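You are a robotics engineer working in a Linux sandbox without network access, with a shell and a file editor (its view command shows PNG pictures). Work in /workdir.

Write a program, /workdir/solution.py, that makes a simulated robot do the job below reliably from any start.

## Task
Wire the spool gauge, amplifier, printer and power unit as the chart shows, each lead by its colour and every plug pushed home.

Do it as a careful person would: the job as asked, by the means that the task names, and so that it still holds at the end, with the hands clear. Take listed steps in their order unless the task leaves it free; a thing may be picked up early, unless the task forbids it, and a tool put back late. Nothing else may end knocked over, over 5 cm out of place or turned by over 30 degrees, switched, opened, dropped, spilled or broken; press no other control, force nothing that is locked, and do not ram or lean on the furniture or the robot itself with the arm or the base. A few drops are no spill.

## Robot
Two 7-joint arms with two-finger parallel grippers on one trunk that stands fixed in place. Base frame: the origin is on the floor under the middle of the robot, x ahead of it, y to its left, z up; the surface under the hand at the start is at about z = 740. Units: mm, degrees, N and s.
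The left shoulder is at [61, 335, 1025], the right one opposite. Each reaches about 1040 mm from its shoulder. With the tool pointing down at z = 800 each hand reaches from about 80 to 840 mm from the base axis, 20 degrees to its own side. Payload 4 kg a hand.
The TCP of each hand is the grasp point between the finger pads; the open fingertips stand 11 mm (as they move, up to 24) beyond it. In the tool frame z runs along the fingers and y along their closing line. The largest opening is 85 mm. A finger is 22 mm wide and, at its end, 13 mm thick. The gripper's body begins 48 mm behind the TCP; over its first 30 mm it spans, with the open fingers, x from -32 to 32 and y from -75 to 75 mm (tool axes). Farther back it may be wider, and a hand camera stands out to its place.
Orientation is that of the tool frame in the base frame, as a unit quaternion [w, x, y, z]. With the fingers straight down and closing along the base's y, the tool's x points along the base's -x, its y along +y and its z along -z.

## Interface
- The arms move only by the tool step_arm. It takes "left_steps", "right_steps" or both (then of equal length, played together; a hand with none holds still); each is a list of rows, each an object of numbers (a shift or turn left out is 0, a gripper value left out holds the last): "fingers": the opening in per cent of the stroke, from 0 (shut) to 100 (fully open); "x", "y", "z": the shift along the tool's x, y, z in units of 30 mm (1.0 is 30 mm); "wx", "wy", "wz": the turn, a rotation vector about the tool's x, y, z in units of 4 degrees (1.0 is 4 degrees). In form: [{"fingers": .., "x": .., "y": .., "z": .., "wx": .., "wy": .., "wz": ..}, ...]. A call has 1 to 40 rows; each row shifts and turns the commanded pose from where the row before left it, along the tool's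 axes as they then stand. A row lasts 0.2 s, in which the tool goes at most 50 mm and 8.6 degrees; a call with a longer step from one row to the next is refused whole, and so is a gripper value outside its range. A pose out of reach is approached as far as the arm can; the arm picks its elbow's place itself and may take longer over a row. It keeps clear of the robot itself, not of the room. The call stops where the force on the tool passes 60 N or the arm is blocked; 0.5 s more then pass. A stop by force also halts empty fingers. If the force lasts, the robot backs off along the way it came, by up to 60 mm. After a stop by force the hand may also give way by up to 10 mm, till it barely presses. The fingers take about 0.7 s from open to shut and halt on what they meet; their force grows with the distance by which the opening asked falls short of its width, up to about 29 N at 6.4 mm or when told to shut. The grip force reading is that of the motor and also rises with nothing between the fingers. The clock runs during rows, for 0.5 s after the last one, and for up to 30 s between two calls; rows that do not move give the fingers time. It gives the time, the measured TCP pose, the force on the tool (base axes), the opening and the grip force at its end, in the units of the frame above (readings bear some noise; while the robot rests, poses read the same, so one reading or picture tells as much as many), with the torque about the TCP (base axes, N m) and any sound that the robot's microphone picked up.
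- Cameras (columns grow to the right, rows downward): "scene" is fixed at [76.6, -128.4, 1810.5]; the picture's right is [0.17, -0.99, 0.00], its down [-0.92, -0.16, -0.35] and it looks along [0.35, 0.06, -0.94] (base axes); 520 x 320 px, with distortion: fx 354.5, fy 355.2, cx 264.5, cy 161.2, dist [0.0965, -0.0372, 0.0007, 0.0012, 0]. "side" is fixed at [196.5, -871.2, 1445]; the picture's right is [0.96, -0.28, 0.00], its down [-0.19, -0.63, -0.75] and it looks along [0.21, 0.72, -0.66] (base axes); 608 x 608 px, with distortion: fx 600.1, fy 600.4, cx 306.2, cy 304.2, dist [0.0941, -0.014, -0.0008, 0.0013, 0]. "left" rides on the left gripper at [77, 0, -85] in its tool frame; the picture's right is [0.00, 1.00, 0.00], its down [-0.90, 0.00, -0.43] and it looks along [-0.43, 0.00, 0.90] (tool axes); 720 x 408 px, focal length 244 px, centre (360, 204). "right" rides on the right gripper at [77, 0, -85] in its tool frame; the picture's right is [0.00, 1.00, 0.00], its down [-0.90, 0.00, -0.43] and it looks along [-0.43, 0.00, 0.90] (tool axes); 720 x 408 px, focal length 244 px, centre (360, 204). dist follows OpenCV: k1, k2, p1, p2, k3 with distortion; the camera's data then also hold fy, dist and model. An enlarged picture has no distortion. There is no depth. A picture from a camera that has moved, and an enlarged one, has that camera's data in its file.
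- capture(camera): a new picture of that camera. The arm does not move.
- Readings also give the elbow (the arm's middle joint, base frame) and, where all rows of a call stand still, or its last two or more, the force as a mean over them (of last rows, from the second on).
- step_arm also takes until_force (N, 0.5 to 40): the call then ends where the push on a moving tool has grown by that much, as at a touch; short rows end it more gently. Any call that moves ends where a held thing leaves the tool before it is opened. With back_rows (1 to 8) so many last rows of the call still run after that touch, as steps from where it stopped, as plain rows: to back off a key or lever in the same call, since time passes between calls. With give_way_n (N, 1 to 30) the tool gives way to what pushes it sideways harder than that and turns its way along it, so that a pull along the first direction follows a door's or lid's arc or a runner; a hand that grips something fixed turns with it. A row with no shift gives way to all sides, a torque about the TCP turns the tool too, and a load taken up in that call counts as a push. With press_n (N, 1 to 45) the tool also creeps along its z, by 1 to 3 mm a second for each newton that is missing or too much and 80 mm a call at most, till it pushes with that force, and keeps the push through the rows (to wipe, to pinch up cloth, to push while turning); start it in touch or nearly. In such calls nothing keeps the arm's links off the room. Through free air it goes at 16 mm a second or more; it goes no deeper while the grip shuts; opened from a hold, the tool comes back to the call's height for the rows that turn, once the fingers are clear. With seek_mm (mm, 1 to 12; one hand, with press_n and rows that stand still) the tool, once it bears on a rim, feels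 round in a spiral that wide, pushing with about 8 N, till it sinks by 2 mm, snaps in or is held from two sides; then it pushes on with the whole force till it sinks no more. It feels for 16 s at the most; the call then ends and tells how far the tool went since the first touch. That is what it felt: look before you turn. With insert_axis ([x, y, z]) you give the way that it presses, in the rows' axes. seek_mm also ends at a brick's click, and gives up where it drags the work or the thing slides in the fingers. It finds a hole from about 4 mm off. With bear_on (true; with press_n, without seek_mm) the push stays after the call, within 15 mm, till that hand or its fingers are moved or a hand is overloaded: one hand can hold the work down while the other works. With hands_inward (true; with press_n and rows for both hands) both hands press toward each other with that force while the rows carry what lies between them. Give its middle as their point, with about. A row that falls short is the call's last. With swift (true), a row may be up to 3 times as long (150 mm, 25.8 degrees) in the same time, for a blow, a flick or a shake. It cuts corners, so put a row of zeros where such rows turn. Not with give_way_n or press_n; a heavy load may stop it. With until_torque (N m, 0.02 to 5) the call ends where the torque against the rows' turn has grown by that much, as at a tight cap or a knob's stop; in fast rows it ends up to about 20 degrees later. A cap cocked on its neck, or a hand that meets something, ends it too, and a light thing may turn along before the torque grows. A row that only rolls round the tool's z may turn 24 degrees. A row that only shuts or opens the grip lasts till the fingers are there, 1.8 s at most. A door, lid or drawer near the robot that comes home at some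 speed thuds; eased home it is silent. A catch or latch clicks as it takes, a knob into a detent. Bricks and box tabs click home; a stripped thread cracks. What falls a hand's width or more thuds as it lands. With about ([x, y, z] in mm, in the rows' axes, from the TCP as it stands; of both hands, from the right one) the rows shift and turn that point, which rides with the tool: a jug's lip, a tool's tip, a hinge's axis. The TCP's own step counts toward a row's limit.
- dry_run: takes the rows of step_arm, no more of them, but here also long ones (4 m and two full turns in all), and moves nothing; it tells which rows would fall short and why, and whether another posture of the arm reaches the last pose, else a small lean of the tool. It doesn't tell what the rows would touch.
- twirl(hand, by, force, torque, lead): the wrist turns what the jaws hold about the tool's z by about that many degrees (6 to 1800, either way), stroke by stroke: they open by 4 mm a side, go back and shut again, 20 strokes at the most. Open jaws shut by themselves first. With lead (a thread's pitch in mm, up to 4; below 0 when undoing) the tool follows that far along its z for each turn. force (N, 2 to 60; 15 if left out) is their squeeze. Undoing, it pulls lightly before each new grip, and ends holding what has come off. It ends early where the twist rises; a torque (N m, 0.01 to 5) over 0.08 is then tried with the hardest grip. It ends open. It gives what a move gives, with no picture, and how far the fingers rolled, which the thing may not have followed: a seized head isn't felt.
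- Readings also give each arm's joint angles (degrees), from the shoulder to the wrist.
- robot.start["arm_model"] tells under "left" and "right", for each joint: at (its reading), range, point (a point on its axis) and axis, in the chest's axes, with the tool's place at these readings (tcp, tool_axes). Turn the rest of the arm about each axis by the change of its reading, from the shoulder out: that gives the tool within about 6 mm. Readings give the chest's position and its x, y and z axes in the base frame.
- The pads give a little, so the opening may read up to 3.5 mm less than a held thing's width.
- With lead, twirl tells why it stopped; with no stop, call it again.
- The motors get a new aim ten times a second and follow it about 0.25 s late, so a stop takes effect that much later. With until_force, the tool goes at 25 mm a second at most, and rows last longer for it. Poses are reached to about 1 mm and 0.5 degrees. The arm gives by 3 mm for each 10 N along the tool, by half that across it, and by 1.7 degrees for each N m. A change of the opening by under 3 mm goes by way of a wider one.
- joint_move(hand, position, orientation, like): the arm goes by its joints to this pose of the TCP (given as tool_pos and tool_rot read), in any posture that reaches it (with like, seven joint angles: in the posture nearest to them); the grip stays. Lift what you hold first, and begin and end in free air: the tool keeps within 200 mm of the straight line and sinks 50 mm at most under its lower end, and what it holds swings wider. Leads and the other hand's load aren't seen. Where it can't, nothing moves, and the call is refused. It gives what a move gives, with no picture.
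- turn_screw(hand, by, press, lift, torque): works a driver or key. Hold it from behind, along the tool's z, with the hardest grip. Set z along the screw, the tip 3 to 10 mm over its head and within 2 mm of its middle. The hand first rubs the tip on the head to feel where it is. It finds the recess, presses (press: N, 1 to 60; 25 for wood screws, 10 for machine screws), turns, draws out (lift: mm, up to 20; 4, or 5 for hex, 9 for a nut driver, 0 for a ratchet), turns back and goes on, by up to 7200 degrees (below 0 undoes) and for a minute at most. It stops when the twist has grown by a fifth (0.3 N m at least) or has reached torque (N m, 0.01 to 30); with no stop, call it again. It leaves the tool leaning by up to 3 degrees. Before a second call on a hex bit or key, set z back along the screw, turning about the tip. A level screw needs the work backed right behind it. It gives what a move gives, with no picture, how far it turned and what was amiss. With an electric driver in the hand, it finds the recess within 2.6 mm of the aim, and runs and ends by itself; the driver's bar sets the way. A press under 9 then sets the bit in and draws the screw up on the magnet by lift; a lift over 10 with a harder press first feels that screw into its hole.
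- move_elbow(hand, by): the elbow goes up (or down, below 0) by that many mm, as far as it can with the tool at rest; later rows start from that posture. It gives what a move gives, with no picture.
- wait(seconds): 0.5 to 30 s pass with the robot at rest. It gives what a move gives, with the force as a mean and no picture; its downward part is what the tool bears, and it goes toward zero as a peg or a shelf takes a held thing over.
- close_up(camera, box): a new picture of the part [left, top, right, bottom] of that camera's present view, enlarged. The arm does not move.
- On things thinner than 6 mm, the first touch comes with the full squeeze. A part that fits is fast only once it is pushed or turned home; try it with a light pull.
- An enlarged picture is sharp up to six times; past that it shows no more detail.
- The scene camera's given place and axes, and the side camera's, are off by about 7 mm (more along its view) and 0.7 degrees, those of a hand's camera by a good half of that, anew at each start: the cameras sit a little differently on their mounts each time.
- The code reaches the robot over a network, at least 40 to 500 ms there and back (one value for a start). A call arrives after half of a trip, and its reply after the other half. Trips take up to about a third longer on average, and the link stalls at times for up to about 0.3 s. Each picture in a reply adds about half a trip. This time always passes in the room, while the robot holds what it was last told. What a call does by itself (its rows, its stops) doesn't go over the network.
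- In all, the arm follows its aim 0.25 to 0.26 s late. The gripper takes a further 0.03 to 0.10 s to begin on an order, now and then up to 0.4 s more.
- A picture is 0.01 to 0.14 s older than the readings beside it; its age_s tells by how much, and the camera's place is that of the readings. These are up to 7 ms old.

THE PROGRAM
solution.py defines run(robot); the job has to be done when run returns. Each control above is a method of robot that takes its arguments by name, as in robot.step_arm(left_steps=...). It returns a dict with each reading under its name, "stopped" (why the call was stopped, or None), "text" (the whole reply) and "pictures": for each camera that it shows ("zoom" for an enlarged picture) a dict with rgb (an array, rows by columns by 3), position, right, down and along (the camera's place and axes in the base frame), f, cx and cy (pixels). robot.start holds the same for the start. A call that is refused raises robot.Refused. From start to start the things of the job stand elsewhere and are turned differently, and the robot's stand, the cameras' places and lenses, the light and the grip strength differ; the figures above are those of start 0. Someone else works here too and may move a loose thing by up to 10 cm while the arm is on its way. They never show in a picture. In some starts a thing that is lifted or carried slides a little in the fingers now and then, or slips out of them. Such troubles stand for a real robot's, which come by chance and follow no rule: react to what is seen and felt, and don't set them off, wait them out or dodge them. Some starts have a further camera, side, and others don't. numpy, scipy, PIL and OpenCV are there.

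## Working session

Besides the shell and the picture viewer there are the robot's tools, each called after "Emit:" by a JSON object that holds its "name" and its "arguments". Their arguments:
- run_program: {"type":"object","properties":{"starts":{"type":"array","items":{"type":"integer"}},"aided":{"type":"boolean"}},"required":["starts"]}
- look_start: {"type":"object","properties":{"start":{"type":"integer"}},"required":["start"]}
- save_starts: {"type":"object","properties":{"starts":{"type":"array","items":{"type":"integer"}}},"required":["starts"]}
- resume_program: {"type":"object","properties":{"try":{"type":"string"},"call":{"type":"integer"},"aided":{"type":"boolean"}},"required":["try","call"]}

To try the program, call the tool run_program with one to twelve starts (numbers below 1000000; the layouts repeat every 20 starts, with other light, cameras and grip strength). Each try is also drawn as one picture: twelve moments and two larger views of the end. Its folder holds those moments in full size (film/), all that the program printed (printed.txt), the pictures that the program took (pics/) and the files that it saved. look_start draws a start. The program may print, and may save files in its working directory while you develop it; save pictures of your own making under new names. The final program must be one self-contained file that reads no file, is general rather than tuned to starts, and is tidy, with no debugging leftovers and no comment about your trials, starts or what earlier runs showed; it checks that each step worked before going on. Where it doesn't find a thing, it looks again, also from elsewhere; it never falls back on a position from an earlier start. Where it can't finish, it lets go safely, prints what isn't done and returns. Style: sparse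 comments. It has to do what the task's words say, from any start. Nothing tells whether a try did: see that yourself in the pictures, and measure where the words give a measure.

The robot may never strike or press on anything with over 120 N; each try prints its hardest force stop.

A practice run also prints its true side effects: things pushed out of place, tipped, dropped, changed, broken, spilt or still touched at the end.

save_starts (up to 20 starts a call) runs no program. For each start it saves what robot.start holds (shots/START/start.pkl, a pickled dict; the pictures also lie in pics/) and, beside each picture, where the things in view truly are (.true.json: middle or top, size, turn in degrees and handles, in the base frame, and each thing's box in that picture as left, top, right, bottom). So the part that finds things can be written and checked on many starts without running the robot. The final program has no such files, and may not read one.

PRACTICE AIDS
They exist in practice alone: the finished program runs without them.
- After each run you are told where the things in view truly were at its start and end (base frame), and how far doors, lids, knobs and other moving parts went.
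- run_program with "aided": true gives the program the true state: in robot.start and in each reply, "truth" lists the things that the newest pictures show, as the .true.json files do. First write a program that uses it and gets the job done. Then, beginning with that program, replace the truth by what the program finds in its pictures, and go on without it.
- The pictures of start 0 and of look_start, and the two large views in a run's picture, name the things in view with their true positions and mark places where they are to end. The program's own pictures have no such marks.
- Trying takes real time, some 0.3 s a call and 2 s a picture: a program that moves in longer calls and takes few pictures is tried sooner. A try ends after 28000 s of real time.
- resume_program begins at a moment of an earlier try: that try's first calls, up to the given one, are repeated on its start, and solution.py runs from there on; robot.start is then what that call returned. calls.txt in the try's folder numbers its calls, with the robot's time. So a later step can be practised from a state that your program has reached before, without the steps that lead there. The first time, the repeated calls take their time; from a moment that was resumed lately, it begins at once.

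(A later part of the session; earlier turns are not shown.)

```bash
cd /workdir && ls -la . src dev runs | head -100 && cat src/a_head.py src/b_units.py
```

```text
.:
total 68
drwxr-xr-x  9 agent agent  4096 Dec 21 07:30 .
drwxr-xr-x 22 root  root   4096 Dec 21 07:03 ..
drwxr-xr-x  2 agent agent  4096 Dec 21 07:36 dev
drwxr-xr-x  2 agent agent  4096 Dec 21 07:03 pics
drwxr-xr-x  9 agent agent  4096 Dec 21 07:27 runs
drwxr-xr-x 22 agent agent  4096 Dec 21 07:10 shots
-rw-r--r--  1 agent agent 30231 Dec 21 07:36 solution.py
drwxr-xr-x  2 agent agent  4096 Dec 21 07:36 src
drwxr-xr-x  3 agent agent  4096 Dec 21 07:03 start0
drwxr-xr-x  2 agent agent  4096 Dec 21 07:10 v

dev:
total 72
drwxr-xr-x 2 agent agent 4096 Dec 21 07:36 .
drwxr-xr-x 9 agent agent 4096 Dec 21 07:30 ..
-rw-r--r-- 1 agent agent 2623 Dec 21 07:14 base.py
-rw-r--r-- 1 agent agent  768 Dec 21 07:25 coarse.py
-rw-r--r-- 1 agent agent 4621 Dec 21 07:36 exp1.py
-rw-r--r-- 1 agent agent 1080 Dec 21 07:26 k2.py
-rw-r--r-- 1 agent agent 2548 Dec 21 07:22 kin.py
-rw-r--r-- 1 agent agent 1616 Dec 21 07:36 log.py
-rw-r--r-- 1 agent agent 1193 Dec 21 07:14 m1.py
-rw-r--r-- 1 agent agent  771 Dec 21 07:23 m2.py
-rw-r--r-- 1 agent agent  283 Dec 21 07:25 m3.py
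-rw-r--r-- 1 agent agent  353 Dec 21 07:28 m4.py
-rw-r--r-- 1 agent agent  467 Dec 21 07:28 m5.py
-rw-r--r-- 1 agent agent  664 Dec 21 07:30 m6.py
-rw-r--r-- 1 agent agent 1262 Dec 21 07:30 m7.py
-rw-r--r-- 1 agent agent 1579 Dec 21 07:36 m8.py
-rw-r--r-- 1 agent agent  827 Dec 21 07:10 mont.py

runs:
total 36
drwxr-xr-x 9 agent agent 4096 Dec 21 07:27 .
drwxr-xr-x 9 agent agent 4096 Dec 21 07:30 ..
drwxr-xr-x 4 agent agent 4096 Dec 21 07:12 002_start0
drwxr-xr-x 4 agent agent 4096 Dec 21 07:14 003_start0
drwxr-xr-x 4 agent agent 4096 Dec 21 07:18 004_start0
drwxr-xr-x 4 agent agent 4096 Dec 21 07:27 005_start1
drwxr-xr-x 4 agent agent 4096 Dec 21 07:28 005_start12
drwxr-xr-x 4 agent agent 4096 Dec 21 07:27 005_start14
drwxr-xr-x 4 agent agent 4096 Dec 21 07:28 005_start7

src:
total 36
drwxr-xr-x 2 agent agent 4096 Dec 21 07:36 .
drwxr-xr-x 9 agent agent 4096 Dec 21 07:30 ..
-rw-r--r-- 1 agent agent 3454 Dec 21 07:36 a_head.py
-rw-r--r-- 1 agent agent 7654 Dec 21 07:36 b_units.py
-rw-r--r-- 1 agent agent 6457 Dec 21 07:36 c_plugs.py
-rw-r--r-- 1 agent agent 6429 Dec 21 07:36 d_arms.py
"""Wires the spool gauge, amplifier, printer and power unit as the chart shows.

Units: mm, degrees, N. A heading is the turn about the vertical, from base +x.
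"""
import cv2
import numpy as np
from scipy import ndimage
from scipy.optimize import least_squares, linear_sum_assignment
from scipy.spatial.transform import Rotation

UP = np.array([0.0, 0.0, 1.0])
SIDES = {"left": 1, "right": -1}
ROUGH_TABLE_Z = 740.0

SOCKET_HEIGHT = 40.5
SOCKET_PITCH = 48.0
UNIT_HEIGHT = 86.0
# Per unit: its sockets from left to right, and the half width of its face.
UNITS = {
    "amplifier": ({"1": "round", "2": "round", "3": "round", "4": "round",
                   "DATA": "flat", "12 V": "small"}, 152.0),
    "gauge": ({"A": "round", "B": "round", "C": "round", "D": "round"}, 99.0),
    "printer": ({"DATA": "flat"}, 50.0),
    "power unit": ({"12 V": "small"}, 41.0),
}
# Shade of the hole and of its bright rim, relative to the unit's face.
SOCKET_SHADES = {"amplifier": (-1.0, 0.0), "gauge": (-1.0, 0.7),
                 "printer": (-1.0, 0.1), "power unit": (-0.1, 1.0)}


# ---------------------------------------------------------------- geometry

def unit(v):
    v = np.asarray(v, float)
    return v / np.linalg.norm(v, axis=-1, keepdims=True)


def wrap(angle):
    return (angle + 180.0) % 360.0 - 180.0


def ahead(heading):
    a = np.radians(heading)
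    return np.stack([np.cos(a), np.sin(a), 0 * a], -1)


def frame(heading, pitch=0.0, roll=0.0):
    """Axes forward, left, up; a positive pitch lifts the forward axis."""
    return Rotation.from_euler("ZYX", [heading, -pitch, roll], degrees=True).as_matrix()


def tool_axes(heading, tilt=0.0, roll=0.0):
    """Fingers down, leaning forward by tilt, with the camera behind them."""
    return frame(heading, 0.0, roll) @ frame(0.0, tilt) @ np.diag([-1.0, 1.0, -1.0])


class View:
    """A picture with its camera; fix is a correction of the camera's mount."""

    def __init__(self, picture, fix=None):
        self.picture = picture
        self.rgb = picture["rgb"]
        self.f = picture["f"]
        self.centre = np.array([picture["cx"], picture["cy"]], float)
        axes = np.array([picture[k] for k in ("right", "down", "along")], float).T
        self.position = np.array(picture["position"], float)
        if fix is not None:
            self.position = self.position + axes @ fix[:3]
            axes = axes @ Rotation.from_rotvec(fix[3:], degrees=True).as_matrix()
        self.axes = axes

    def project(self, points):
        d = (np.asarray(points, float) - self.position) @ self.axes
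        return self.centre - 0.5 + self.f * d[..., :2] / np.maximum(d[..., 2:], 1e-3)

    def sample(self, image, points):
        uv = np.clip(self.project(points), -9, 9999).astype(np.float32)
        return cv2.remap(image, uv[..., 0], uv[..., 1], cv2.INTER_LINEAR,
                         borderMode=cv2.BORDER_REPLICATE)

    def shows(self, points, margin=1):
        uv = self.project(points)
        size = np.array(self.rgb.shape[1::-1])
        return np.all((uv >= margin) & (uv < size - 1 - margin), -1)

    def clear(self, points):
        """In the picture, and beside or above where the fingers can be."""
        d = (np.asarray(points, float) - self.position) @ self.axes
        u, v = np.abs(d[..., 0]), d[..., 1]
        depth = d[..., 2]
        free = (v < 0.1 * depth) | ((u > 0.72 * depth) & (v < 0.42 * depth))
        return self.shows(points) & free


# ------------------------------------------------------------------- units

def socket_offsets(name):
    labels = list(UNITS[name][0])
    return {s: SOCKET_PITCH * ((len(labels) - 1) / 2 - i) for i, s in enumerate(labels)}


class Station:
    """The units, each with the middle of its row of sockets, and the row's heading."""

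    def __init__(self, middles, heading):
        self.middles, self.heading = middles, heading
        self.axes = frame(heading)
        self.table_z = middles["amplifier"][2] - SOCKET_HEIGHT
        self.outline = None

    def socket(self, name, label):
        return self.middles[name] + self.axes[:, 1] * socket_offsets(name)[label]

    def world(self, local):
        """From axes at the amplifier's middle, on the table."""
        origin = self.middles["amplifier"] - UP * SOCKET_HEIGHT
        return origin + np.asarray(local, float) @ self.axes.T

    def local(self, points):
        return (np.asarray(points, float) - self.world([0, 0, 0])) @ self.axes

    def on_table(self, points, margin):
        near, right, left = self.outline
        x, y, _ = np.moveaxis(self.local(points), -1, 0)
        return (x > near + margin) & (y > right + margin) & (y < left - margin)

    def clearance(self, points):
        """Distance of points from the nearest unit."""
        p = self.local(points)
        out = np.full(p.shape[:-1], np.inf)
        for name, middle in self.middles.items():
            m = self.local(middle)
            top = UNIT_HEIGHT + np.clip(p[..., 0] - m[0] - 15, 0, 70)
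            gaps = np.stack([m[0] - p[..., 0], np.abs(p[..., 1] - m[1]) - UNITS[name][1],
                             p[..., 2] - top], -1)
            outside = np.linalg.norm(np.maximum(gaps, 0), axis=-1)
            out = np.minimum(out, outside + np.minimum(gaps.max(-1), 0))
        return out


def find_amplifier(view):
    """Looks for six evenly spaced dark holes in a light face."""
    red = view.rgb[..., 0].astype(np.float32)
    step = 2.0
    x, y = np.meshgrid(np.arange(420, 820, step), np.arange(-650, 500, step), indexing="ij")
    grid = np.stack([x, y, np.full_like(x, ROUGH_TABLE_Z + SOCKET_HEIGHT)], -1)
    around = np.min([view.sample(red, grid + [0, 13 * np.cos(a), 13 * np.sin(a)])
                     for a in np.arange(8) * np.pi / 4], 0)
    hole = np.clip((around - view.sample(red, grid)) / np.median(red), 0, 0.5)
    hole = cv2.dilate(hole * view.shows(grid), np.ones((3, 3)))
    best = (0.0, None)
    for heading in np.arange(-12, 12.1, 1.5):
        row = [ndimage.shift(hole, np.round(-offset * frame(heading)[:2, 1] / step), order=0)
               for offset in socket_offsets("amplifier").values()]
        score = cv2.GaussianBlur((np.mean(row, 0) + np.min(row, 0)) / 2, (0, 0), 1)
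        if score.max() > best[0]:
            middle = grid[np.unravel_index(score.argmax(), score.shape)]
            best = (score.max(), Station({"amplifier": middle}, heading))
    return best[1] if best[0] > 0.15 else None


def socket_template(name, label, step):
    y, z = np.meshgrid(*[np.arange(-11, 11.01, step)] * 2)
    outside = {"round": np.hypot(y, z) - 4.6, "small": np.hypot(y, z) - 3.4,
               "flat": np.maximum(np.abs(y) - 6.9, np.abs(z) - 2.95)}[UNITS[name][0][label]]
    hole, rim = SOCKET_SHADES[name]
    within = [np.clip(0.5 - (outside - d) / step, 0, 1) for d in (0.0, 0.7)]
    shades = hole * within[0] + rim * (within[1] - within[0])
    return cv2.GaussianBlur(shades.astype(np.float32), (0, 0), 0.45 / step)


def socket_scores(view, name, label, middle, heading, half_width, half_height, step):
    """How well each point of the face around middle looks like that socket."""
    y, z = np.meshgrid(np.arange(-half_width - 11, half_width + 11.01, step),
                       np.arange(-half_height - 11, half_height + 11.01, step))
    grid = middle + y[..., None] * frame(heading)[:, 1] + z[..., None] * UP
    face = view.sample(view.rgb.max(2).astype(np.float32), grid)
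    score = cv2.matchTemplate(face, socket_template(name, label, step), cv2.TM_CCOEFF_NORMED)
    edge = round(11 / step)
    seen = cv2.erode(view.clear(grid).astype(np.uint8), np.ones((edge + 1, edge + 1)))
    inner = np.s_[edge:edge + score.shape[0], edge:edge + score.shape[1]]
    return score * seen[inner], grid[inner]


def find_unit(views, station, name):
    """Looks along the row, beside the units already known, for this unit's sockets."""
    step, best = 0.5, (0.55, None)
    offsets = socket_offsets(name)
    for view in views:
        score, grid = socket_scores(view, name, next(iter(offsets)), station.middles["amplifier"],
                                    station.heading, 600, 14, step)
        score = cv2.dilate(score, np.ones((7, 9)))
        score = np.mean([np.roll(score, -round(o / step), 1) for o in offsets.values()], 0)
        for other, middle in station.middles.items():
            gap = np.abs((grid - middle) @ station.axes[:, 1])
            score[gap < UNITS[name][1] + UNITS[other][1] - 10] = 0
        if score.max() > best[0]:
            point = grid[score >= score.max() - 1e-6].mean(0)
            ray = point - view.position
            level = station.middles["amplifier"][2]
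            best = (score.max(), view.position + ray * (level - view.position[2]) / ray[2])
    return best[1]


def measure_socket(view, station, name, label, reach):
    """The socket's pixel in this view, or None."""
    score, grid = socket_scores(view, name, label, station.socket(name, label),
                                station.heading, reach, reach, 0.25)
    if score.max() < (0.6 if name == "power unit" else 0.72):
        return None
    weight = np.maximum(score - (score.max() - 0.06), 0)
    if max(weight[[0, -1]].max(), weight[:, [0, -1]].max()) > 0:
        return None
    return view.project((grid * weight[..., None]).sum((0, 1)) / weight.sum())


def calibrate(shots, station):
    """Fits the units' places and both camera mounts to the sockets in (side, picture) shots."""
    names = list(station.middles)

    def unpack(v):
        middles = {n: np.array([*v[14 + 2 * i:16 + 2 * i], v[13]]) for i, n in enumerate(names)}
        return Station(middles, v[12]), {"left": v[:6], "right": v[6:12]}

    def errors(v, marks):
        model, fixes = unpack(v)
        out = [(v - guess) / spread]
        for (side, picture), seen in zip(shots, marks):
            view = View(picture, fixes[side])
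            for key, pixel in seen.items():
                point = model.socket(*key)
                mm_per_pixel = np.linalg.norm(point - view.position) / view.f
                out.append((view.project(point) - pixel) * mm_per_pixel / 0.15)
        return np.concatenate(out)

    guess = np.concatenate([np.zeros(12), [station.heading, ROUGH_TABLE_Z + SOCKET_HEIGHT]]
                           + [station.middles[n][:2] for n in names])
    spread = np.array([3, 3, 3, 0.4, 0.4, 0.4] * 2 + [3, 3] + [30] * 2 * len(names))
    values = guess
    for reach in (14, 4):
        model, fixes = unpack(values)
        marks = []
        for side, picture in shots:
            view = View(picture, fixes[side])
            found = {(n, s): measure_socket(view, model, n, s, reach) for n in names
                     for s in UNITS[n][0] if view.clear(model.socket(n, s))}
            marks.append({key: pixel for key, pixel in found.items() if pixel is not None})
        fit = least_squares(errors, values, args=(marks,), loss="soft_l1", f_scale=2.0)
        values = fit.x
    doubt = np.sqrt(np.diag(np.linalg.inv(fit.jac.T @ fit.jac)))
    return *unpack(values), doubt, fit.fun[len(guess):] * 0.15, marks
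```

```bash
cd /workdir && cat src/c_plugs.py src/d_arms.py dev/exp1.py dev/log.py dev/mont.py
```

```text
# ------------------------------------------------------------------- plugs

# Per colour: log(R/G), log(B/G) and log brightness, relative to the table.
COLOURS = {"red": (1.25, -0.17, 0), "yellow": (0.3, -1.55, 0), "green": (-0.66, -0.59, 0),
           "blue": (-0.47, 0.59, 0), "white": (0.11, -0.09, 0.36), "black": (0.05, -0.03, -1.25)}
PLUG_KINDS = {"white": "flat", "black": "small"}
# Per kind: half width and half height of the body, and the length of its pin.
PLUG_SIZES = {"round": (7.9, 7.7, 11.0), "small": (5.9, 5.8, 9.0), "flat": (9.0, 6.0, 9.0)}
BODY = 15.0  # half length of a plug's body; its middle is the plug's origin, x points at the pin
BOOT = 12.0
CABLE = 2.0


def plug_size(colour):
    return PLUG_SIZES[PLUG_KINDS.get(colour, "round")]


def tones(rgb):
    r, g, b = np.moveaxis(np.log(rgb.astype(np.float32) + 8), -1, 0)
    return np.stack([r - g, b - g, (r + g + b) / 3], -1)


def likeness(tone, colour):
    """From 0 (table, or another colour) to 1, for tones relative to the table."""
    target = np.array(COLOURS[colour], np.float32)
    if colour in PLUG_KINDS:
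        least, full = (0.1, 0.25) if colour == "white" else (-0.65, -1.0)
        stray = np.linalg.norm(tone[..., :2] - target[:2], axis=-1)
        return np.clip((tone[..., 2] - least) / (full - least), 0, 1) \
            * np.clip(2 - stray / 0.17, 0, 1)
    target[2] = 0
    square = target @ target
    amount = tone @ target / square
    stray = np.abs(tone[..., 0] * target[1] - tone[..., 1] * target[0]) / square
    return np.clip(2 * amount - 0.35 - 3 * np.maximum(stray - 0.2 * np.abs(amount), 0), 0, 1)


def blur(image, sigma):
    """A wide blur, worked out at a coarser scale."""
    small = cv2.resize(image, None, fx=0.25, fy=0.25, interpolation=cv2.INTER_AREA)
    return cv2.resize(cv2.GaussianBlur(small, (0, 0), sigma / 4), image.shape[1::-1])


class Map:
    """The table from above in one view: for each cell, how much it looks like each lead."""

    def __init__(self, view, station, low, high, step):
        self.view, self.station = view, station
        self.low, self.step = np.array(low, float), step
        x, y = np.meshgrid(np.arange(low[0], high[0], step), np.arange(low[1], high[1], step),
                           indexing="ij")
        grid = station.world(np.stack([x, y, np.full_like(x, 6.0)], -1))
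        self.seen = view.clear(grid) & ((x < -5) | (station.clearance(grid[-1:]) > 45))
        own = view.sample(tones(view.rgb), grid)
        middle = self.seen & (x > -300) & (np.abs(y) < 500)
        base = np.median(own[middle][::7] if middle.sum() > 99 else own[::7, ::7].reshape(-1, 3), 0)
        for _ in range(2):
            off = own - base
            bare = self.seen & (np.linalg.norm(off[..., :2], axis=-1) < 0.08) \
                & (np.abs(off[..., 2]) < 0.25)
            weight = bare.astype(np.float32)
            base = base + blur(off * weight[..., None], 25 / step) \
                / (blur(weight, 25 / step)[..., None] + 0.02)
        self.bare = bare
        self.layers = {c: likeness(own - base, c) * self.seen for c in COLOURS}

    def cells(self, points):
        return (self.station.local(points)[..., :2] - self.low) / self.step

    def point(self, cell, height=0.0):
        return self.station.world([*(self.low + np.asarray(cell) * self.step), height])

    def at(self, layer, points):
        cells = self.cells(points).astype(np.float32)
        flat = cells.reshape(-1, cells.shape[-2] if cells.ndim > 1 else 1, 2)
        values = cv2.remap(layer.astype(np.float32, copy=False), flat[..., 1], flat[..., 0],
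                           cv2.INTER_LINEAR)
        return values.reshape(cells.shape[:-1])

    def plugs(self, colour):
        """Likely plugs of this colour as (score, middle, heading), the best first."""
        layer = self.layers[colour]
        half, height, _ = plug_size(colour)
        thick = cv2.GaussianBlur(layer, (0, 0), 0.7 * half / self.step)
        peaks = (thick > 0.42) & (thick == cv2.dilate(thick, np.ones((13, 13))))
        peaks &= blur(layer, 16 / self.step) < 0.5
        cells = [c for c in np.argwhere(peaks)[np.argsort(-thick[peaks])]
                 if self.station.on_table(self.point(c), -12)][:6]

        def patch(xs, ys):
            return np.array([(x, y, 0) for x in xs for y in ys], float)
        parts = [(patch(np.linspace(-12, 12, 7), [-0.6 * half, 0, 0.6 * half]), 0.8),
                 (patch([19, 22, 25], [-0.7 * half, 0, 0.7 * half]), -0.3),
                 (patch([30, 35, 40], [-2, 2]), -0.15),
                 (patch(np.linspace(-12, 12, 5), [-half - 5, half + 5]), -0.5),
                 (patch([-21, -25], [-half, half]), -0.2),
                 (patch([-19, -23, -27, -32, -37], [0]), 0.25)]
        offsets = np.concatenate([p for p, _ in parts])
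        weights = np.concatenate([np.full(len(p), w / len(p)) for p, w in parts])
        headings = np.arange(-180, 180, 5.0)
        turned = offsets[:, :1] * ahead(headings)[:, None] \
            + offsets[:, 1:2] * ahead(headings + 90)[:, None]
        shifts = patch(np.arange(-8, 8.1, 2), np.arange(-8, 8.1, 2))
        found = []
        for cell in cells:
            middles = self.point(cell, height) + shifts
            score = self.at(layer, middles[:, None, None] + turned) @ weights
            i, k = np.unravel_index(score.argmax(), score.shape)
            found.append((score[i, k], middles[i], headings[k]))
        found.sort(key=lambda f: -f[0])
        return [f for i, f in enumerate(found) if f[0] > 0.45
                and all(np.linalg.norm(f[1] - g[1]) > 14 for g in found[:i])]


def table_outline(maps):
    """The table's near edge and its two ends, in the station's axes."""
    near, ends = [], []
    for m in maps:
        size = round(9 / m.step)
        cable = (sum(m.layers[c] for c in COLOURS if c not in PLUG_KINDS) > 0.3) & m.seen
        top = cv2.morphologyEx((m.bare | cable).astype(np.uint8), cv2.MORPH_OPEN,
                               np.ones((size, size)))
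        parts, count = ndimage.label(top)
        own = parts[round((-250 - m.low[0]) / m.step):, round((-300 - m.low[1]) / m.step):
                    round((300 - m.low[1]) / m.step)]
        cells = np.argwhere(np.isin(parts, np.unique(own[own > 0]))) * m.step + m.low
        near.append(np.percentile(cells[:, 0], 0.3))
        ends.extend(np.percentile(cells[:, 1], [0.1, 99.9]))
    return max(near), min(ends), max(ends)


# -------------------------------------------------------------------- arms

# A pose of a hand is [x, y, z, heading, tilt, roll].
CAMERA_IN_TOOL = np.array([77.0, 0.0, -85.0])
FINGER_REACH = 23.8
STROKE = 85.0
# Elbow out and wrist turned over: joint 7 then has room to both sides.
HOME_JOINTS = [-50, 25, -88, 90, -155, -88, -38]


def pose_of(position, heading, tilt=0.0, roll=0.0):
    return np.array([*position, heading, tilt, roll], float)


def moved(pose, shift):
    return pose + np.concatenate([shift, np.zeros(3)])


def rows_between(poses):
    rows = []
    for a, b in zip(poses, poses[1:]):
        axes = tool_axes(*a[3:])
        shift = (b[:3] - a[:3]) @ axes / 30
        turn = Rotation.from_matrix(axes.T @ tool_axes(*b[3:])).as_rotvec(degrees=True) / 4
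        rows.append(dict(zip(("x", "y", "z", "wx", "wy", "wz"), map(float, [*shift, *turn]))))
    return rows


def eased(poses, speed):
    """Poses one row apart along the path, with a soft start and end."""
    poses = np.array(poses)
    steps = np.diff(poses, axis=0)
    lengths = np.maximum(np.linalg.norm(steps[:, :3], axis=1) / speed,
                         np.linalg.norm(steps[:, 3:], axis=1) / min(7.5, speed / 4)) + 1e-6
    knots = np.concatenate([[0], np.cumsum(lengths)])
    count = 1
    while True:
        pace = np.minimum(1, np.minimum(np.arange(1, count + 1) / 2, np.arange(count, 0, -1) / 3))
        if pace.sum() >= knots[-1]:
            break
        count += 1
    along = np.concatenate([[0], np.cumsum(pace)]) * knots[-1] / pace.sum()
    return np.array([np.interp(along, knots, column) for column in poses.T]).T


class Arms:
    """Moves the hands by poses, and takes their cameras' pictures."""

    def __init__(self, robot):
        self.robot, self.reply = robot, robot.start
        self.aim = {side: np.zeros(6) for side in SIDES}
        self.aim = {side: self.pose(side) for side in SIDES}
        self.fixes = {side: None for side in SIDES}

    def pose(self, side):
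        w, x, y, z = self.reply[side + "_tool_rot"]
        axes = Rotation.from_quat([x, y, z, w]).as_matrix() @ np.diag([-1.0, 1.0, -1.0])
        heading, roll, lean = Rotation.from_matrix(axes).as_euler("ZXY", degrees=True)
        before = self.aim[side][3]
        return pose_of(self.reply[side + "_tool_pos"], before + wrap(heading - before), -lean, roll)

    def width(self, side):
        return self.reply[side + "_width"]

    def play(self, rows, **options):
        count = max(map(len, rows.values()))
        for i in range(0, count, 40):
            steps = {side + "_steps": (own + [{}] * count)[i:min(i + 40, count)]
                     for side, own in rows.items()}
            self.reply = self.robot.step_arm(**steps, **options)
            if self.reply["stopped"]:
                break
        return not self.reply["stopped"]

    def move(self, paths, speed=45.0, gap=None, rest=0, **options):
        """Follows {side: [poses]}; true if every hand got to its last pose."""
        rows = {side: rows_between(eased([self.aim[side], *path], speed)) + [{}] * rest
                for side, path in paths.items()}
        if gap is not None:
            for own in rows.values():
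                own[0]["fingers"] = float(np.clip(100 * gap / STROKE, 0, 100))
        done = self.play(rows, **options)
        for side, path in paths.items():
            self.aim[side] = path[-1].copy()
            miss = np.abs(self.pose(side) - path[-1])
            short = miss[:3].max() > 8 or miss[3:].max() > 2.5
            if short or rest or self.reply["stopped"]:
                self.aim[side] = self.pose(side)
            done = done and not short
        return done

    def settle(self, *sides):
        for _ in range(4):
            before = [self.pose(side) for side in sides]
            self.play({side: [{}] for side in sides})
            if max(np.abs(self.pose(s) - b)[:3].max() for s, b in zip(sides, before)) < 0.35:
                break
        for side in sides:
            self.aim[side] = self.pose(side)

    def grip(self, side, gap):
        self.play({side: [{"fingers": float(100 * gap / STROKE)}]})
        return self.width(side)

    def can_follow(self, paths):
        rows = {}
        for side, path in paths.items():
            poses = [self.aim[side]]
            for pose in path:
                pieces = int(np.abs(pose - poses[-1])[3] // 100) + 1
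                poses.extend(np.linspace(poses[-1], pose, pieces + 1)[1:])
            rows[side] = rows_between(poses)
        count = max(map(len, rows.values()))
        try:
            reply = self.robot.dry_run(**{side + "_steps": (own + [{}] * count)[:count]
                                          for side, own in rows.items()})
        except self.robot.Refused:
            return False
        return "would fall short" not in reply["text"]

    def take_posture(self, side, pose):
        x, y, z, w = Rotation.from_matrix(tool_axes(*pose[3:])).as_quat()
        try:
            self.reply = self.robot.joint_move(
                hand=side, position=[float(v) for v in pose[:3]],
                orientation=[float(v) for v in (w, x, y, z)], like=HOME_JOINTS)
        except self.robot.Refused:
            return False
        self.aim[side] = pose.copy()
        self.aim[side] = self.pose(side)
        return not self.reply["stopped"]

    def look(self, side, points=None, box=None):
        """A view from this hand's camera, enlarged to these points or this box."""
        if points is not None:
            pose = self.pose(side)
            axes = tool_axes(*pose[3:])
            mount = dict(self.robot.start["pictures"][side],
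                         position=pose[:3] + axes @ CAMERA_IN_TOOL, right=axes[:, 1],
                         down=axes @ unit([-0.9, 0, -0.43]), along=axes @ unit([-0.43, 0, 0.9]))
            uv = View(mount, self.fixes[side]).project(points).reshape(-1, 2)
            box = [*uv.min(0), *uv.max(0)]
        if box is None:
            return View(self.robot.capture(camera=side)["pictures"][side], self.fixes[side])
        height, width = self.robot.start["pictures"][side]["rgb"].shape[:2]
        low = np.clip(box[:2], 0, [width - 40, height - 40])
        high = np.clip(box[2:], low + 40, [width, height])
        reply = self.robot.close_up(camera=side, box=[int(v) for v in (*low, *high)])
        return View(reply["pictures"]["zoom"], self.fixes[side])


TILT=6.0
def cam_pose(cam,heading,tilt):
    return pose_of(np.array(cam)-tool_axes(heading,tilt)@CAMERA_IN_TOOL,heading,tilt)
def run(robot):
    A=Arms(robot);note=robot.note
    P={s:pose_of([390,300*g,1120],0,0) for s,g in SIDES.items()}
    A.move({s:[P[s]] for s in SIDES},gap=85)
    for s in SIDES: A.take_posture(s,P[s])
    A.move({'right':[pose_of([430,-200,1080],0,22)]},rest=1)
    robot.tag='first';st=find_amplifier(A.look('right'));note(st.middles)
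    Y={'left':250,'right':-170};shots=[]
    for k,(dx,dy,dz,h,t) in enumerate([(-200,0,190,0,27),(-150,40,190,-40,24),(-150,-40,190,40,24)]):
        A.move({s:[cam_pose(st.world([dx,Y[s]+dy,dz]),st.heading+h,t)] for s in SIDES},rest=1);A.settle(*SIDES)
        robot.tag='cal%d'%k
        for s in SIDES:
            shots.append((s,A.look(s,box=[120,30,600,302]).picture))
        if k==0:
            for n in list(UNITS)[1:]: st.middles[n]=find_unit([View(p) for _,p in shots],st,n)
    st,A.fixes,d,r,marks=calibrate(shots,st);note(st.middles,st.heading,A.fixes,d*10,np.std(r),[len(m) for m in marks])
    W={'left':pose_of(st.world([-190,330,355]),st.heading),'right':pose_of(st.world([-190,-290,355]),st.heading)}
    A.move({'left':[W['left']],'right':[pose_of(st.world([-110,-60,340]),st.heading,38)]},rest=1)
    robot.tag='chart';A.look('right',st.world([[x,y,z] for x,z in((150,60),(280,300)) for y in(-230,230)]))
    jobs=[('red','left',1,('gauge','A')),('white','right',-1,('printer','DATA')),('black','right',-1,('power unit','12 V')),('blue','right',-1,('amplifier','3')),('white','right',1,('amplifier','DATA')),('black','right',1,('amplifier','12 V')),('blue','left',1,('gauge','D')),('yellow','right',-1,('amplifier','4'))]
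    for j,(c,side,end,key) in enumerate(jobs):
        A.move({s:[W[s]] for s in SIDES},gap=85,rest=1)
        robot.tag='survey';maps=[Map(A.look(s,box=[130,0,590,240]),st,(-400,-700),(0,700),1.25) for s in SIDES]
        if j==0: st.outline=table_outline(maps);note('outline',st.outline)
        f=[p for m in maps for p in m.plugs(c) if p[0]>.7 and st.local(p[1])[0]<-35];note(c,f)
        if not f: continue
        sc,p,h=max(f,key=lambda p:end*p[1][1])
        half,height,pin=plug_size(c);other='left' if side=='right' else 'right'
        hov=pose_of(p*[1,1,0]+UP*(st.table_z+125)+ahead(h)*15,h,TILT)
        path={side:[hov],other:[moved(W[other],[0,SIDES[other]*220,0])]}
        if not A.can_follow(path): continue
        A.move(path,gap=2*half+12,rest=2)
        robot.tag='hover '+c;v=A.look(side,p+np.array([[x,y,0] for x in(-55,55) for y in(-55,55)]))
        l=st.local(p)[:2];m=Map(v,st,l-90,l+90,.5);f=m.plugs(c);note('hover',f)
        if not f: continue
        sc,p,h2=f[0];h+=wrap(h2-h)
        g=pose_of(p*[1,1,0]+UP*(st.table_z+26.2)-ahead(h)*(2.5+2),h,TILT)
        A.move({side:[moved(g,UP*80),moved(g,UP*20)]},rest=1)
        if j<3:
            A.move({side:[moved(g,-UP*5)]},speed=3,until_force=4);note('touch',A.pose(side)[2]-st.table_z)
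        A.move({side:[g]},speed=6,until_force=5)
        note('width',A.grip(side,0))
        box=[310,195,410,305];robot.tag='shut '+c;A.look(side,box=box)
        off=np.array([-2.5*np.cos(np.radians(TILT)),0,18.5]);R=tool_axes(st.heading,TILT);S=st.socket(*key);ax=st.axes[:,0]
        def at(back,up=0): return pose_of(S-ax*(BODY+back)+UP*up-R@off,st.heading,TILT)
        A.move({side:[moved(g,UP*65),at(95,35)]},speed=30,rest=1)
        robot.tag='held '+c;A.look(side,box=box)
        A.move({side:[at(pin+12,30),at(pin+6,0)]},speed=20,rest=1);A.move({side:[at(pin+3,0)]},speed=10,rest=1)
        robot.tag='pre '+c;A.look(side,box=box)
        def depth(): return (A.pose(side)[:3]+R@off+ax*BODY-S)@st.axes
        if j<3:
            for i in range(22):
                A.move({side:[moved(A.aim[side],ax*1.0)]},speed=6);note('  in',depth(),A.reply[side+'_contact_force'])
                if A.reply[side+'_contact_force'][0]<-18:break
            for i in range(14):
                A.move({side:[moved(A.aim[side],-ax*1.0)]},speed=6);note('  out',depth(),A.reply[side+'_contact_force'])
            A.aim[side]=A.pose(side);A.move({side:[at(pin+3,0)]},speed=10,rest=1)
        A.play({side:[{}]*3},press_n=15,seek_mm=5,insert_axis=[float(a) for a in ax@R]);A.aim[side]=A.pose(side);note('seated',depth())
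        A.grip(side,2*half+12)
        A.move({side:[moved(A.aim[side],UP*100-ax*15)]},speed=35,rest=1)
        robot.tag='seated '+c;A.look(side,S+np.array([[x,y,0] for x in(-60,10) for y in(-40,40)]))
    A.move({s:[W[s]] for s in SIDES},gap=85,rest=1)
    robot.tag='survey';[A.look(s,box=[130,0,590,240]) for s in SIDES]

# ---- development wrapper
import pickle as _pk, time as _tm
np.set_printoptions(precision=1,suppress=True,linewidth=200)
class _Log:
    def __init__(s,robot):
        s.r=robot;s.start=robot.start;s.Refused=robot.Refused;s.f=open('log.pkl','wb');s.t=open('trace.txt','w');s.n=0;s.truth=robot.start.get('truth');s.tag=''
        s.dump('start',{},robot.start)
    def dump(s,name,kw,r):
        r2=dict(r);r2['pictures']={k:dict(p,rgb=cv2.imencode('.png',p['rgb'])[1]) for k,p in r.get('pictures',{}).items()}
        _pk.dump((s.n,name,s.tag,kw,r2),s.f);s.f.flush()
    def note(s,*a):
        print(*a,file=s.t,flush=True)
    def __getattr__(s,name):
        def call(**kw):
            s.n+=1
            try: r=getattr(s.r,name)(**kw)
            except s.Refused as e:
                s.note('   #',s.n,name,'REFUSED',e);raise
            if r.get('truth'): s.truth=r['truth']
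            s.dump(name,kw,r)
            if 't' in r:
                hs=[h for h in SIDES if h+'_steps' in kw or kw.get('hand')==h]
                s.note('   #',s.n,name,r['t'],*[f"{h[0]} {r[h+'_tool_pos']} F{r[h+'_contact_force']} w{r[h+'_width']} q{[int(a) for a in r[h+'_joint angles']]}" for h in hs],[l[:110] for l in r['text'].split('\n') if not l.startswith(('left_','right_','t:','chest','left joints','right joints'))] or '')
            elif name=='dry_run': s.note('   #',s.n,name,r['text'][:200])
            else: s.note('   #',s.n,name,kw.get('camera'),s.tag)
            return r
        return call
_run=run
def run(robot):
    global LOG
    LOG=_Log(robot)
    _run(LOG)
    LOG.note('cpu',_tm.process_time())
import cv2,numpy as np,sys
def mont(ims,cols,out,scale=1,labels=None):
    ims=[cv2.imread(i) if isinstance(i,str) else i for i in ims]
    if scale!=1: ims=[cv2.resize(i,None,fx=scale,fy=scale,interpolation=cv2.INTER_AREA if scale<1 else cv2.INTER_CUBIC) for i in ims]
    h=max(i.shape[0] for i in ims);w=max(i.shape[1] for i in ims)
    rows=(len(ims)+cols-1)//cols
    M=np.zeros((rows*h,cols*w,3),np.uint8)
    for k,i in enumerate(ims):
        if i.ndim==2: i=cv2.cvtColor(i,cv2.COLOR_GRAY2BGR)
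        r,c=divmod(k,cols);M[r*h:r*h+i.shape[0],c*w:c*w+i.shape[1]]=i
        cv2.putText(M,str(labels[k] if labels else k),(c*w+3,r*h+16),0,.55,(0,255,255),2)
    cv2.imwrite(out,M)
if __name__=='__main__':
    mont(sys.argv[4:],int(sys.argv[2]),sys.argv[1],float(sys.argv[3]),[s.split('/')[-1][:-4] for s in sys.argv[4:]])
```

Emit:
{"name": "run_program", "arguments": {"starts": [0,2,11,13], "aided": true}}

```text
start 0: the program ran to its end; ended at 400 s after 274 calls; force stops 0; side effects: none; picture: runs/006_start0/film.png
truly, at the start (base frame, mm): red lead middle [497.0, 36.0, 743.0]; red plug middle [491.0, 310.0, 747.0], turned 2.0 degrees; red plug middle [470.0, -236.0, 747.0], turned 165.0 degrees; yellow lead middle [326.0, -37.0, 743.0]; yellow plug middle [339.0, 237.0, 747.0], turned -2.0 degrees; yellow plug middle [318.0, -312.0, 747.0], turned 178.0 degrees; green lead middle [416.0, 35.0, 743.0]; green plug middle [417.0, 309.0, 747.0], turned -1.0 degrees; green plug middle [405.0, -240.0, 747.0], turned 176.0 degrees; blue lead middle [295.0, -218.0, 743.0]; blue plug middle [280.0, 56.0, 747.0], turned 2.0 degrees; blue plug middle [304.0, -493.0, 747.0], turned -178.0 degrees; white lead middle [493.0, -313.0, 743.0]; white plug middle [534.0, -84.0, 746.0], turned -9.0 degrees; white plug middle [450.0, -542.0, 746.0], turned 170.0 degrees; black lead middle [407.0, -114.0, 744.0]
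truly, at the end (base frame, mm): red lead middle [467.0, 43.0, 750.0]; red plug middle [574.0, 247.0, 780.0], turned -90.0 degrees; red plug middle [469.0, -227.0, 747.0], turned -176.0 degrees; yellow lead middle [381.0, 5.0, 750.0]; yellow plug middle [339.0, 252.0, 747.0], turned -7.0 degrees; yellow plug middle [572.0, -129.0, 779.0], turned -91.0 degrees; green lead middle [416.0, 35.0, 743.0]; green plug middle [417.0, 309.0, 747.0], turned -1.0 degrees; green plug middle [404.0, -240.0, 747.0], turned 173.0 degrees; blue lead middle [451.0, -35.0, 757.0]; blue plug middle [574.0, 103.0, 780.0], turned -90.0 degrees; blue plug middle [572.0, -81.0, 779.0], turned -89.0 degrees; white lead middle [472.0, -318.0, 755.0]; white plug middle [568.0, -179.0, 770.0], turned -85.0 degrees; white plug middle [559.0, -357.0, 746.0], turned -45.0 degrees; black lead middle [444.0, -231.0, 751.0]

start 2: the program ran to its end; ended at 482 s after 259 calls; force stops 0; side effects: none; picture: runs/006_start2/film.png
truly, at the start (base frame, mm): red lead middle [462.0, 126.0, 743.0]; red plug middle [465.0, 400.0, 747.0], turned 0.0 degrees; red plug middle [422.0, -144.0, 747.0], turned 162.0 degrees; yellow lead middle [382.0, 12.0, 744.0]; yellow plug middle [432.0, 281.0, 747.0], turned -10.0 degrees; yellow plug middle [338.0, -259.0, 747.0], turned 171.0 degrees; green lead middle [388.0, 45.0, 744.0]; green plug middle [368.0, 319.0, 747.0], turned 2.0 degrees; green plug middle [406.0, -229.0, 747.0], turned -177.0 degrees; blue lead middle [303.0, -97.0, 743.0]; blue plug middle [276.0, 176.0, 747.0], turned 5.0 degrees; blue plug middle [326.0, -371.0, 747.0], turned -175.0 degrees; white lead middle [371.0, -137.0, 743.0]; white plug middle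 [351.0, 96.0, 746.0], turned 5.0 degrees; white plug middle [389.0, -370.0, 746.0], turned -175.0 degrees; black lead middle [486.0, -112.0, 743.0]
truly, at the end (base frame, mm): red lead middle [451.0, 141.0, 750.0]; red plug middle [573.0, 347.0, 780.0], turned -90.0 degrees; red plug middle [426.0, -128.0, 747.0], turned 179.0 degrees; yellow lead middle [427.0, 74.0, 750.0]; yellow plug middle [431.0, 322.0, 747.0], turned -14.0 degrees; yellow plug middle [570.0, -29.0, 780.0], turned -90.0 degrees; green lead middle [399.0, 47.0, 744.0]; green plug middle [368.0, 319.0, 747.0], turned 2.0 degrees; green plug middle [406.0, -227.0, 747.0], turned 177.0 degrees; blue lead middle [459.0, 54.0, 759.0]; blue plug middle [572.0, 203.0, 780.0], turned -90.0 degrees; blue plug middle [570.0, 19.0, 780.0], turned -90.0 degrees; white lead middle [456.0, -138.0, 760.0]; white plug middle [572.0, -76.0, 780.0], turned -91.0 degrees; white plug middle [571.0, -235.0, 780.0], turned -90.0 degrees; black lead middle [474.0, -201.0, 751.0]

start 11: the program ran to its end; ended at 453 s after 289 calls; force stops 0; side effects: none; picture: runs/006_start11/film.png
truly, at the start (base frame, mm): red lead middle [632.0, -172.0, 743.0]; red plug middle [631.0, 102.0, 747.0], turned 0.0 degrees; red plug middle [629.0, -447.0, 747.0], turned 180.0 degrees; yellow lead middle [552.0, 65.0, 743.0]; yellow plug middle [504.0, 334.0, 747.0], turned 6.0 degrees; yellow plug middle [602.0, -205.0, 747.0], turned -170.0 degrees; green lead middle [528.0, -84.0, 744.0]; green plug middle [569.0, 188.0, 747.0], turned -10.0 degrees; green plug middle [490.0, -356.0, 747.0], turned 173.0 degrees; blue lead middle [395.0, -148.0, 743.0]; blue plug middle [396.0, 126.0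, 747.0], turned -1.0 degrees; blue plug middle [390.0, -423.0, 747.0], turned 179.0 degrees; white lead middle [504.0, -384.0, 743.0]; white plug middle [464.0, -154.0, 746.0], turned 10.0 degrees; white plug middle [544.0, -614.0, 746.0], turned -170.0 degrees; black lead middle [566.0, -337.0, 743.0]
truly, at the end (base frame, mm): red lead middle [568.0, 8.0, 752.0]; red plug middle [671.0, 197.0, 781.0], turned -89.0 degrees; red plug middle [615.0, -248.0, 747.0], turned -169.0 degrees; yellow lead middle [555.0, 30.0, 749.0]; yellow plug middle [507.0, 297.0, 747.0], turned 11.0 degrees; yellow plug middle [670.0, -179.0, 779.0], turned -91.0 degrees; green lead middle [534.0, -100.0, 744.0]; green plug middle [563.0, 172.0, 747.0], turned -18.0 degrees; green plug middle [483.0, -363.0, 747.0], turned 150.0 degrees; blue lead middle [533.0, -41.0, 757.0]; blue plug middle [674.0, 53.0, 781.0], turned -89.0 degrees; blue plug middle [670.0, -131.0, 780.0], turned -90.0 degrees; white lead middle [557.0, -333.0, 754.0]; white plug middle [667.0, -225.0, 772.0], turned -92.0 degrees; white plug middle [671.0, -386.0, 780.0], turned -88.0 degrees; black lead middle [575.0, -357.0, 752.0]

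start 13: the program ran to its end; ended at 406 s after 273 calls; force stops 0; side effects: none; picture: runs/006_start13/film.png
truly, at the start (base frame, mm): red lead middle [584.0, 76.0, 743.0]; red plug middle [583.0, 350.0, 747.0], turned 0.0 degrees; red plug middle [579.0, -199.0, 747.0], turned 180.0 degrees; yellow lead middle [350.0, -52.0, 743.0]; yellow plug middle [326.0, 221.0, 747.0], turned 5.0 degrees; yellow plug middle [379.0, -325.0, 747.0], turned -175.0 degrees; green lead middle [497.0, -104.0, 744.0]; green plug middle [455.0, 165.0, 747.0], turned 9.0 degrees; green plug middle [532.0, -375.0, 747.0], turned -173.0 degrees; blue lead middle [335.0, -217.0, 743.0]; blue plug middle [324.0, 57.0, 747.0], turned 2.0 degrees; blue plug middle [341.0, -492.0, 747.0], turned -178.0 degrees; white lead middle [438.0, -198.0, 743.0]; white plug middle [427.0, 35.0, 746.0], turned 3.0 degrees; white plug middle [448.0, -431.0, 746.0], turned -177.0 degrees; black lead middle [494.0, -233.0, 744.0]
truly, at the end (base frame, mm): red lead middle [537.0, 56.0, 750.0]; red plug middle [622.0, 247.0, 780.0], turned -90.0 degrees; red plug middle [579.0, -204.0, 747.0], turned -179.0 degrees; yellow lead middle [409.0, -6.0, 752.0]; yellow plug middle [325.0, 233.0, 747.0], turned -1.0 degrees; yellow plug middle [620.0, -128.0, 780.0], turned -91.0 degrees; green lead middle [483.0, -109.0, 744.0]; green plug middle [456.0, 163.0, 747.0], turned 4.0 degrees; green plug middle [532.0, -376.0, 747.0], turned -173.0 degrees; blue lead middle [507.0, -42.0, 759.0]; blue plug middle [624.0, 103.0, 781.0], turned -89.0 degrees; blue plug middle [623.0, -81.0, 781.0], turned -91.0 degrees; white lead middle [498.0, -236.0, 754.0]; white plug middle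 [604.0, -167.0, 748.0], turned -105.0 degrees; white plug middle [623.0, -335.0, 780.0], turned -90.0 degrees; black lead middle [509.0, -285.0, 752.0]
```

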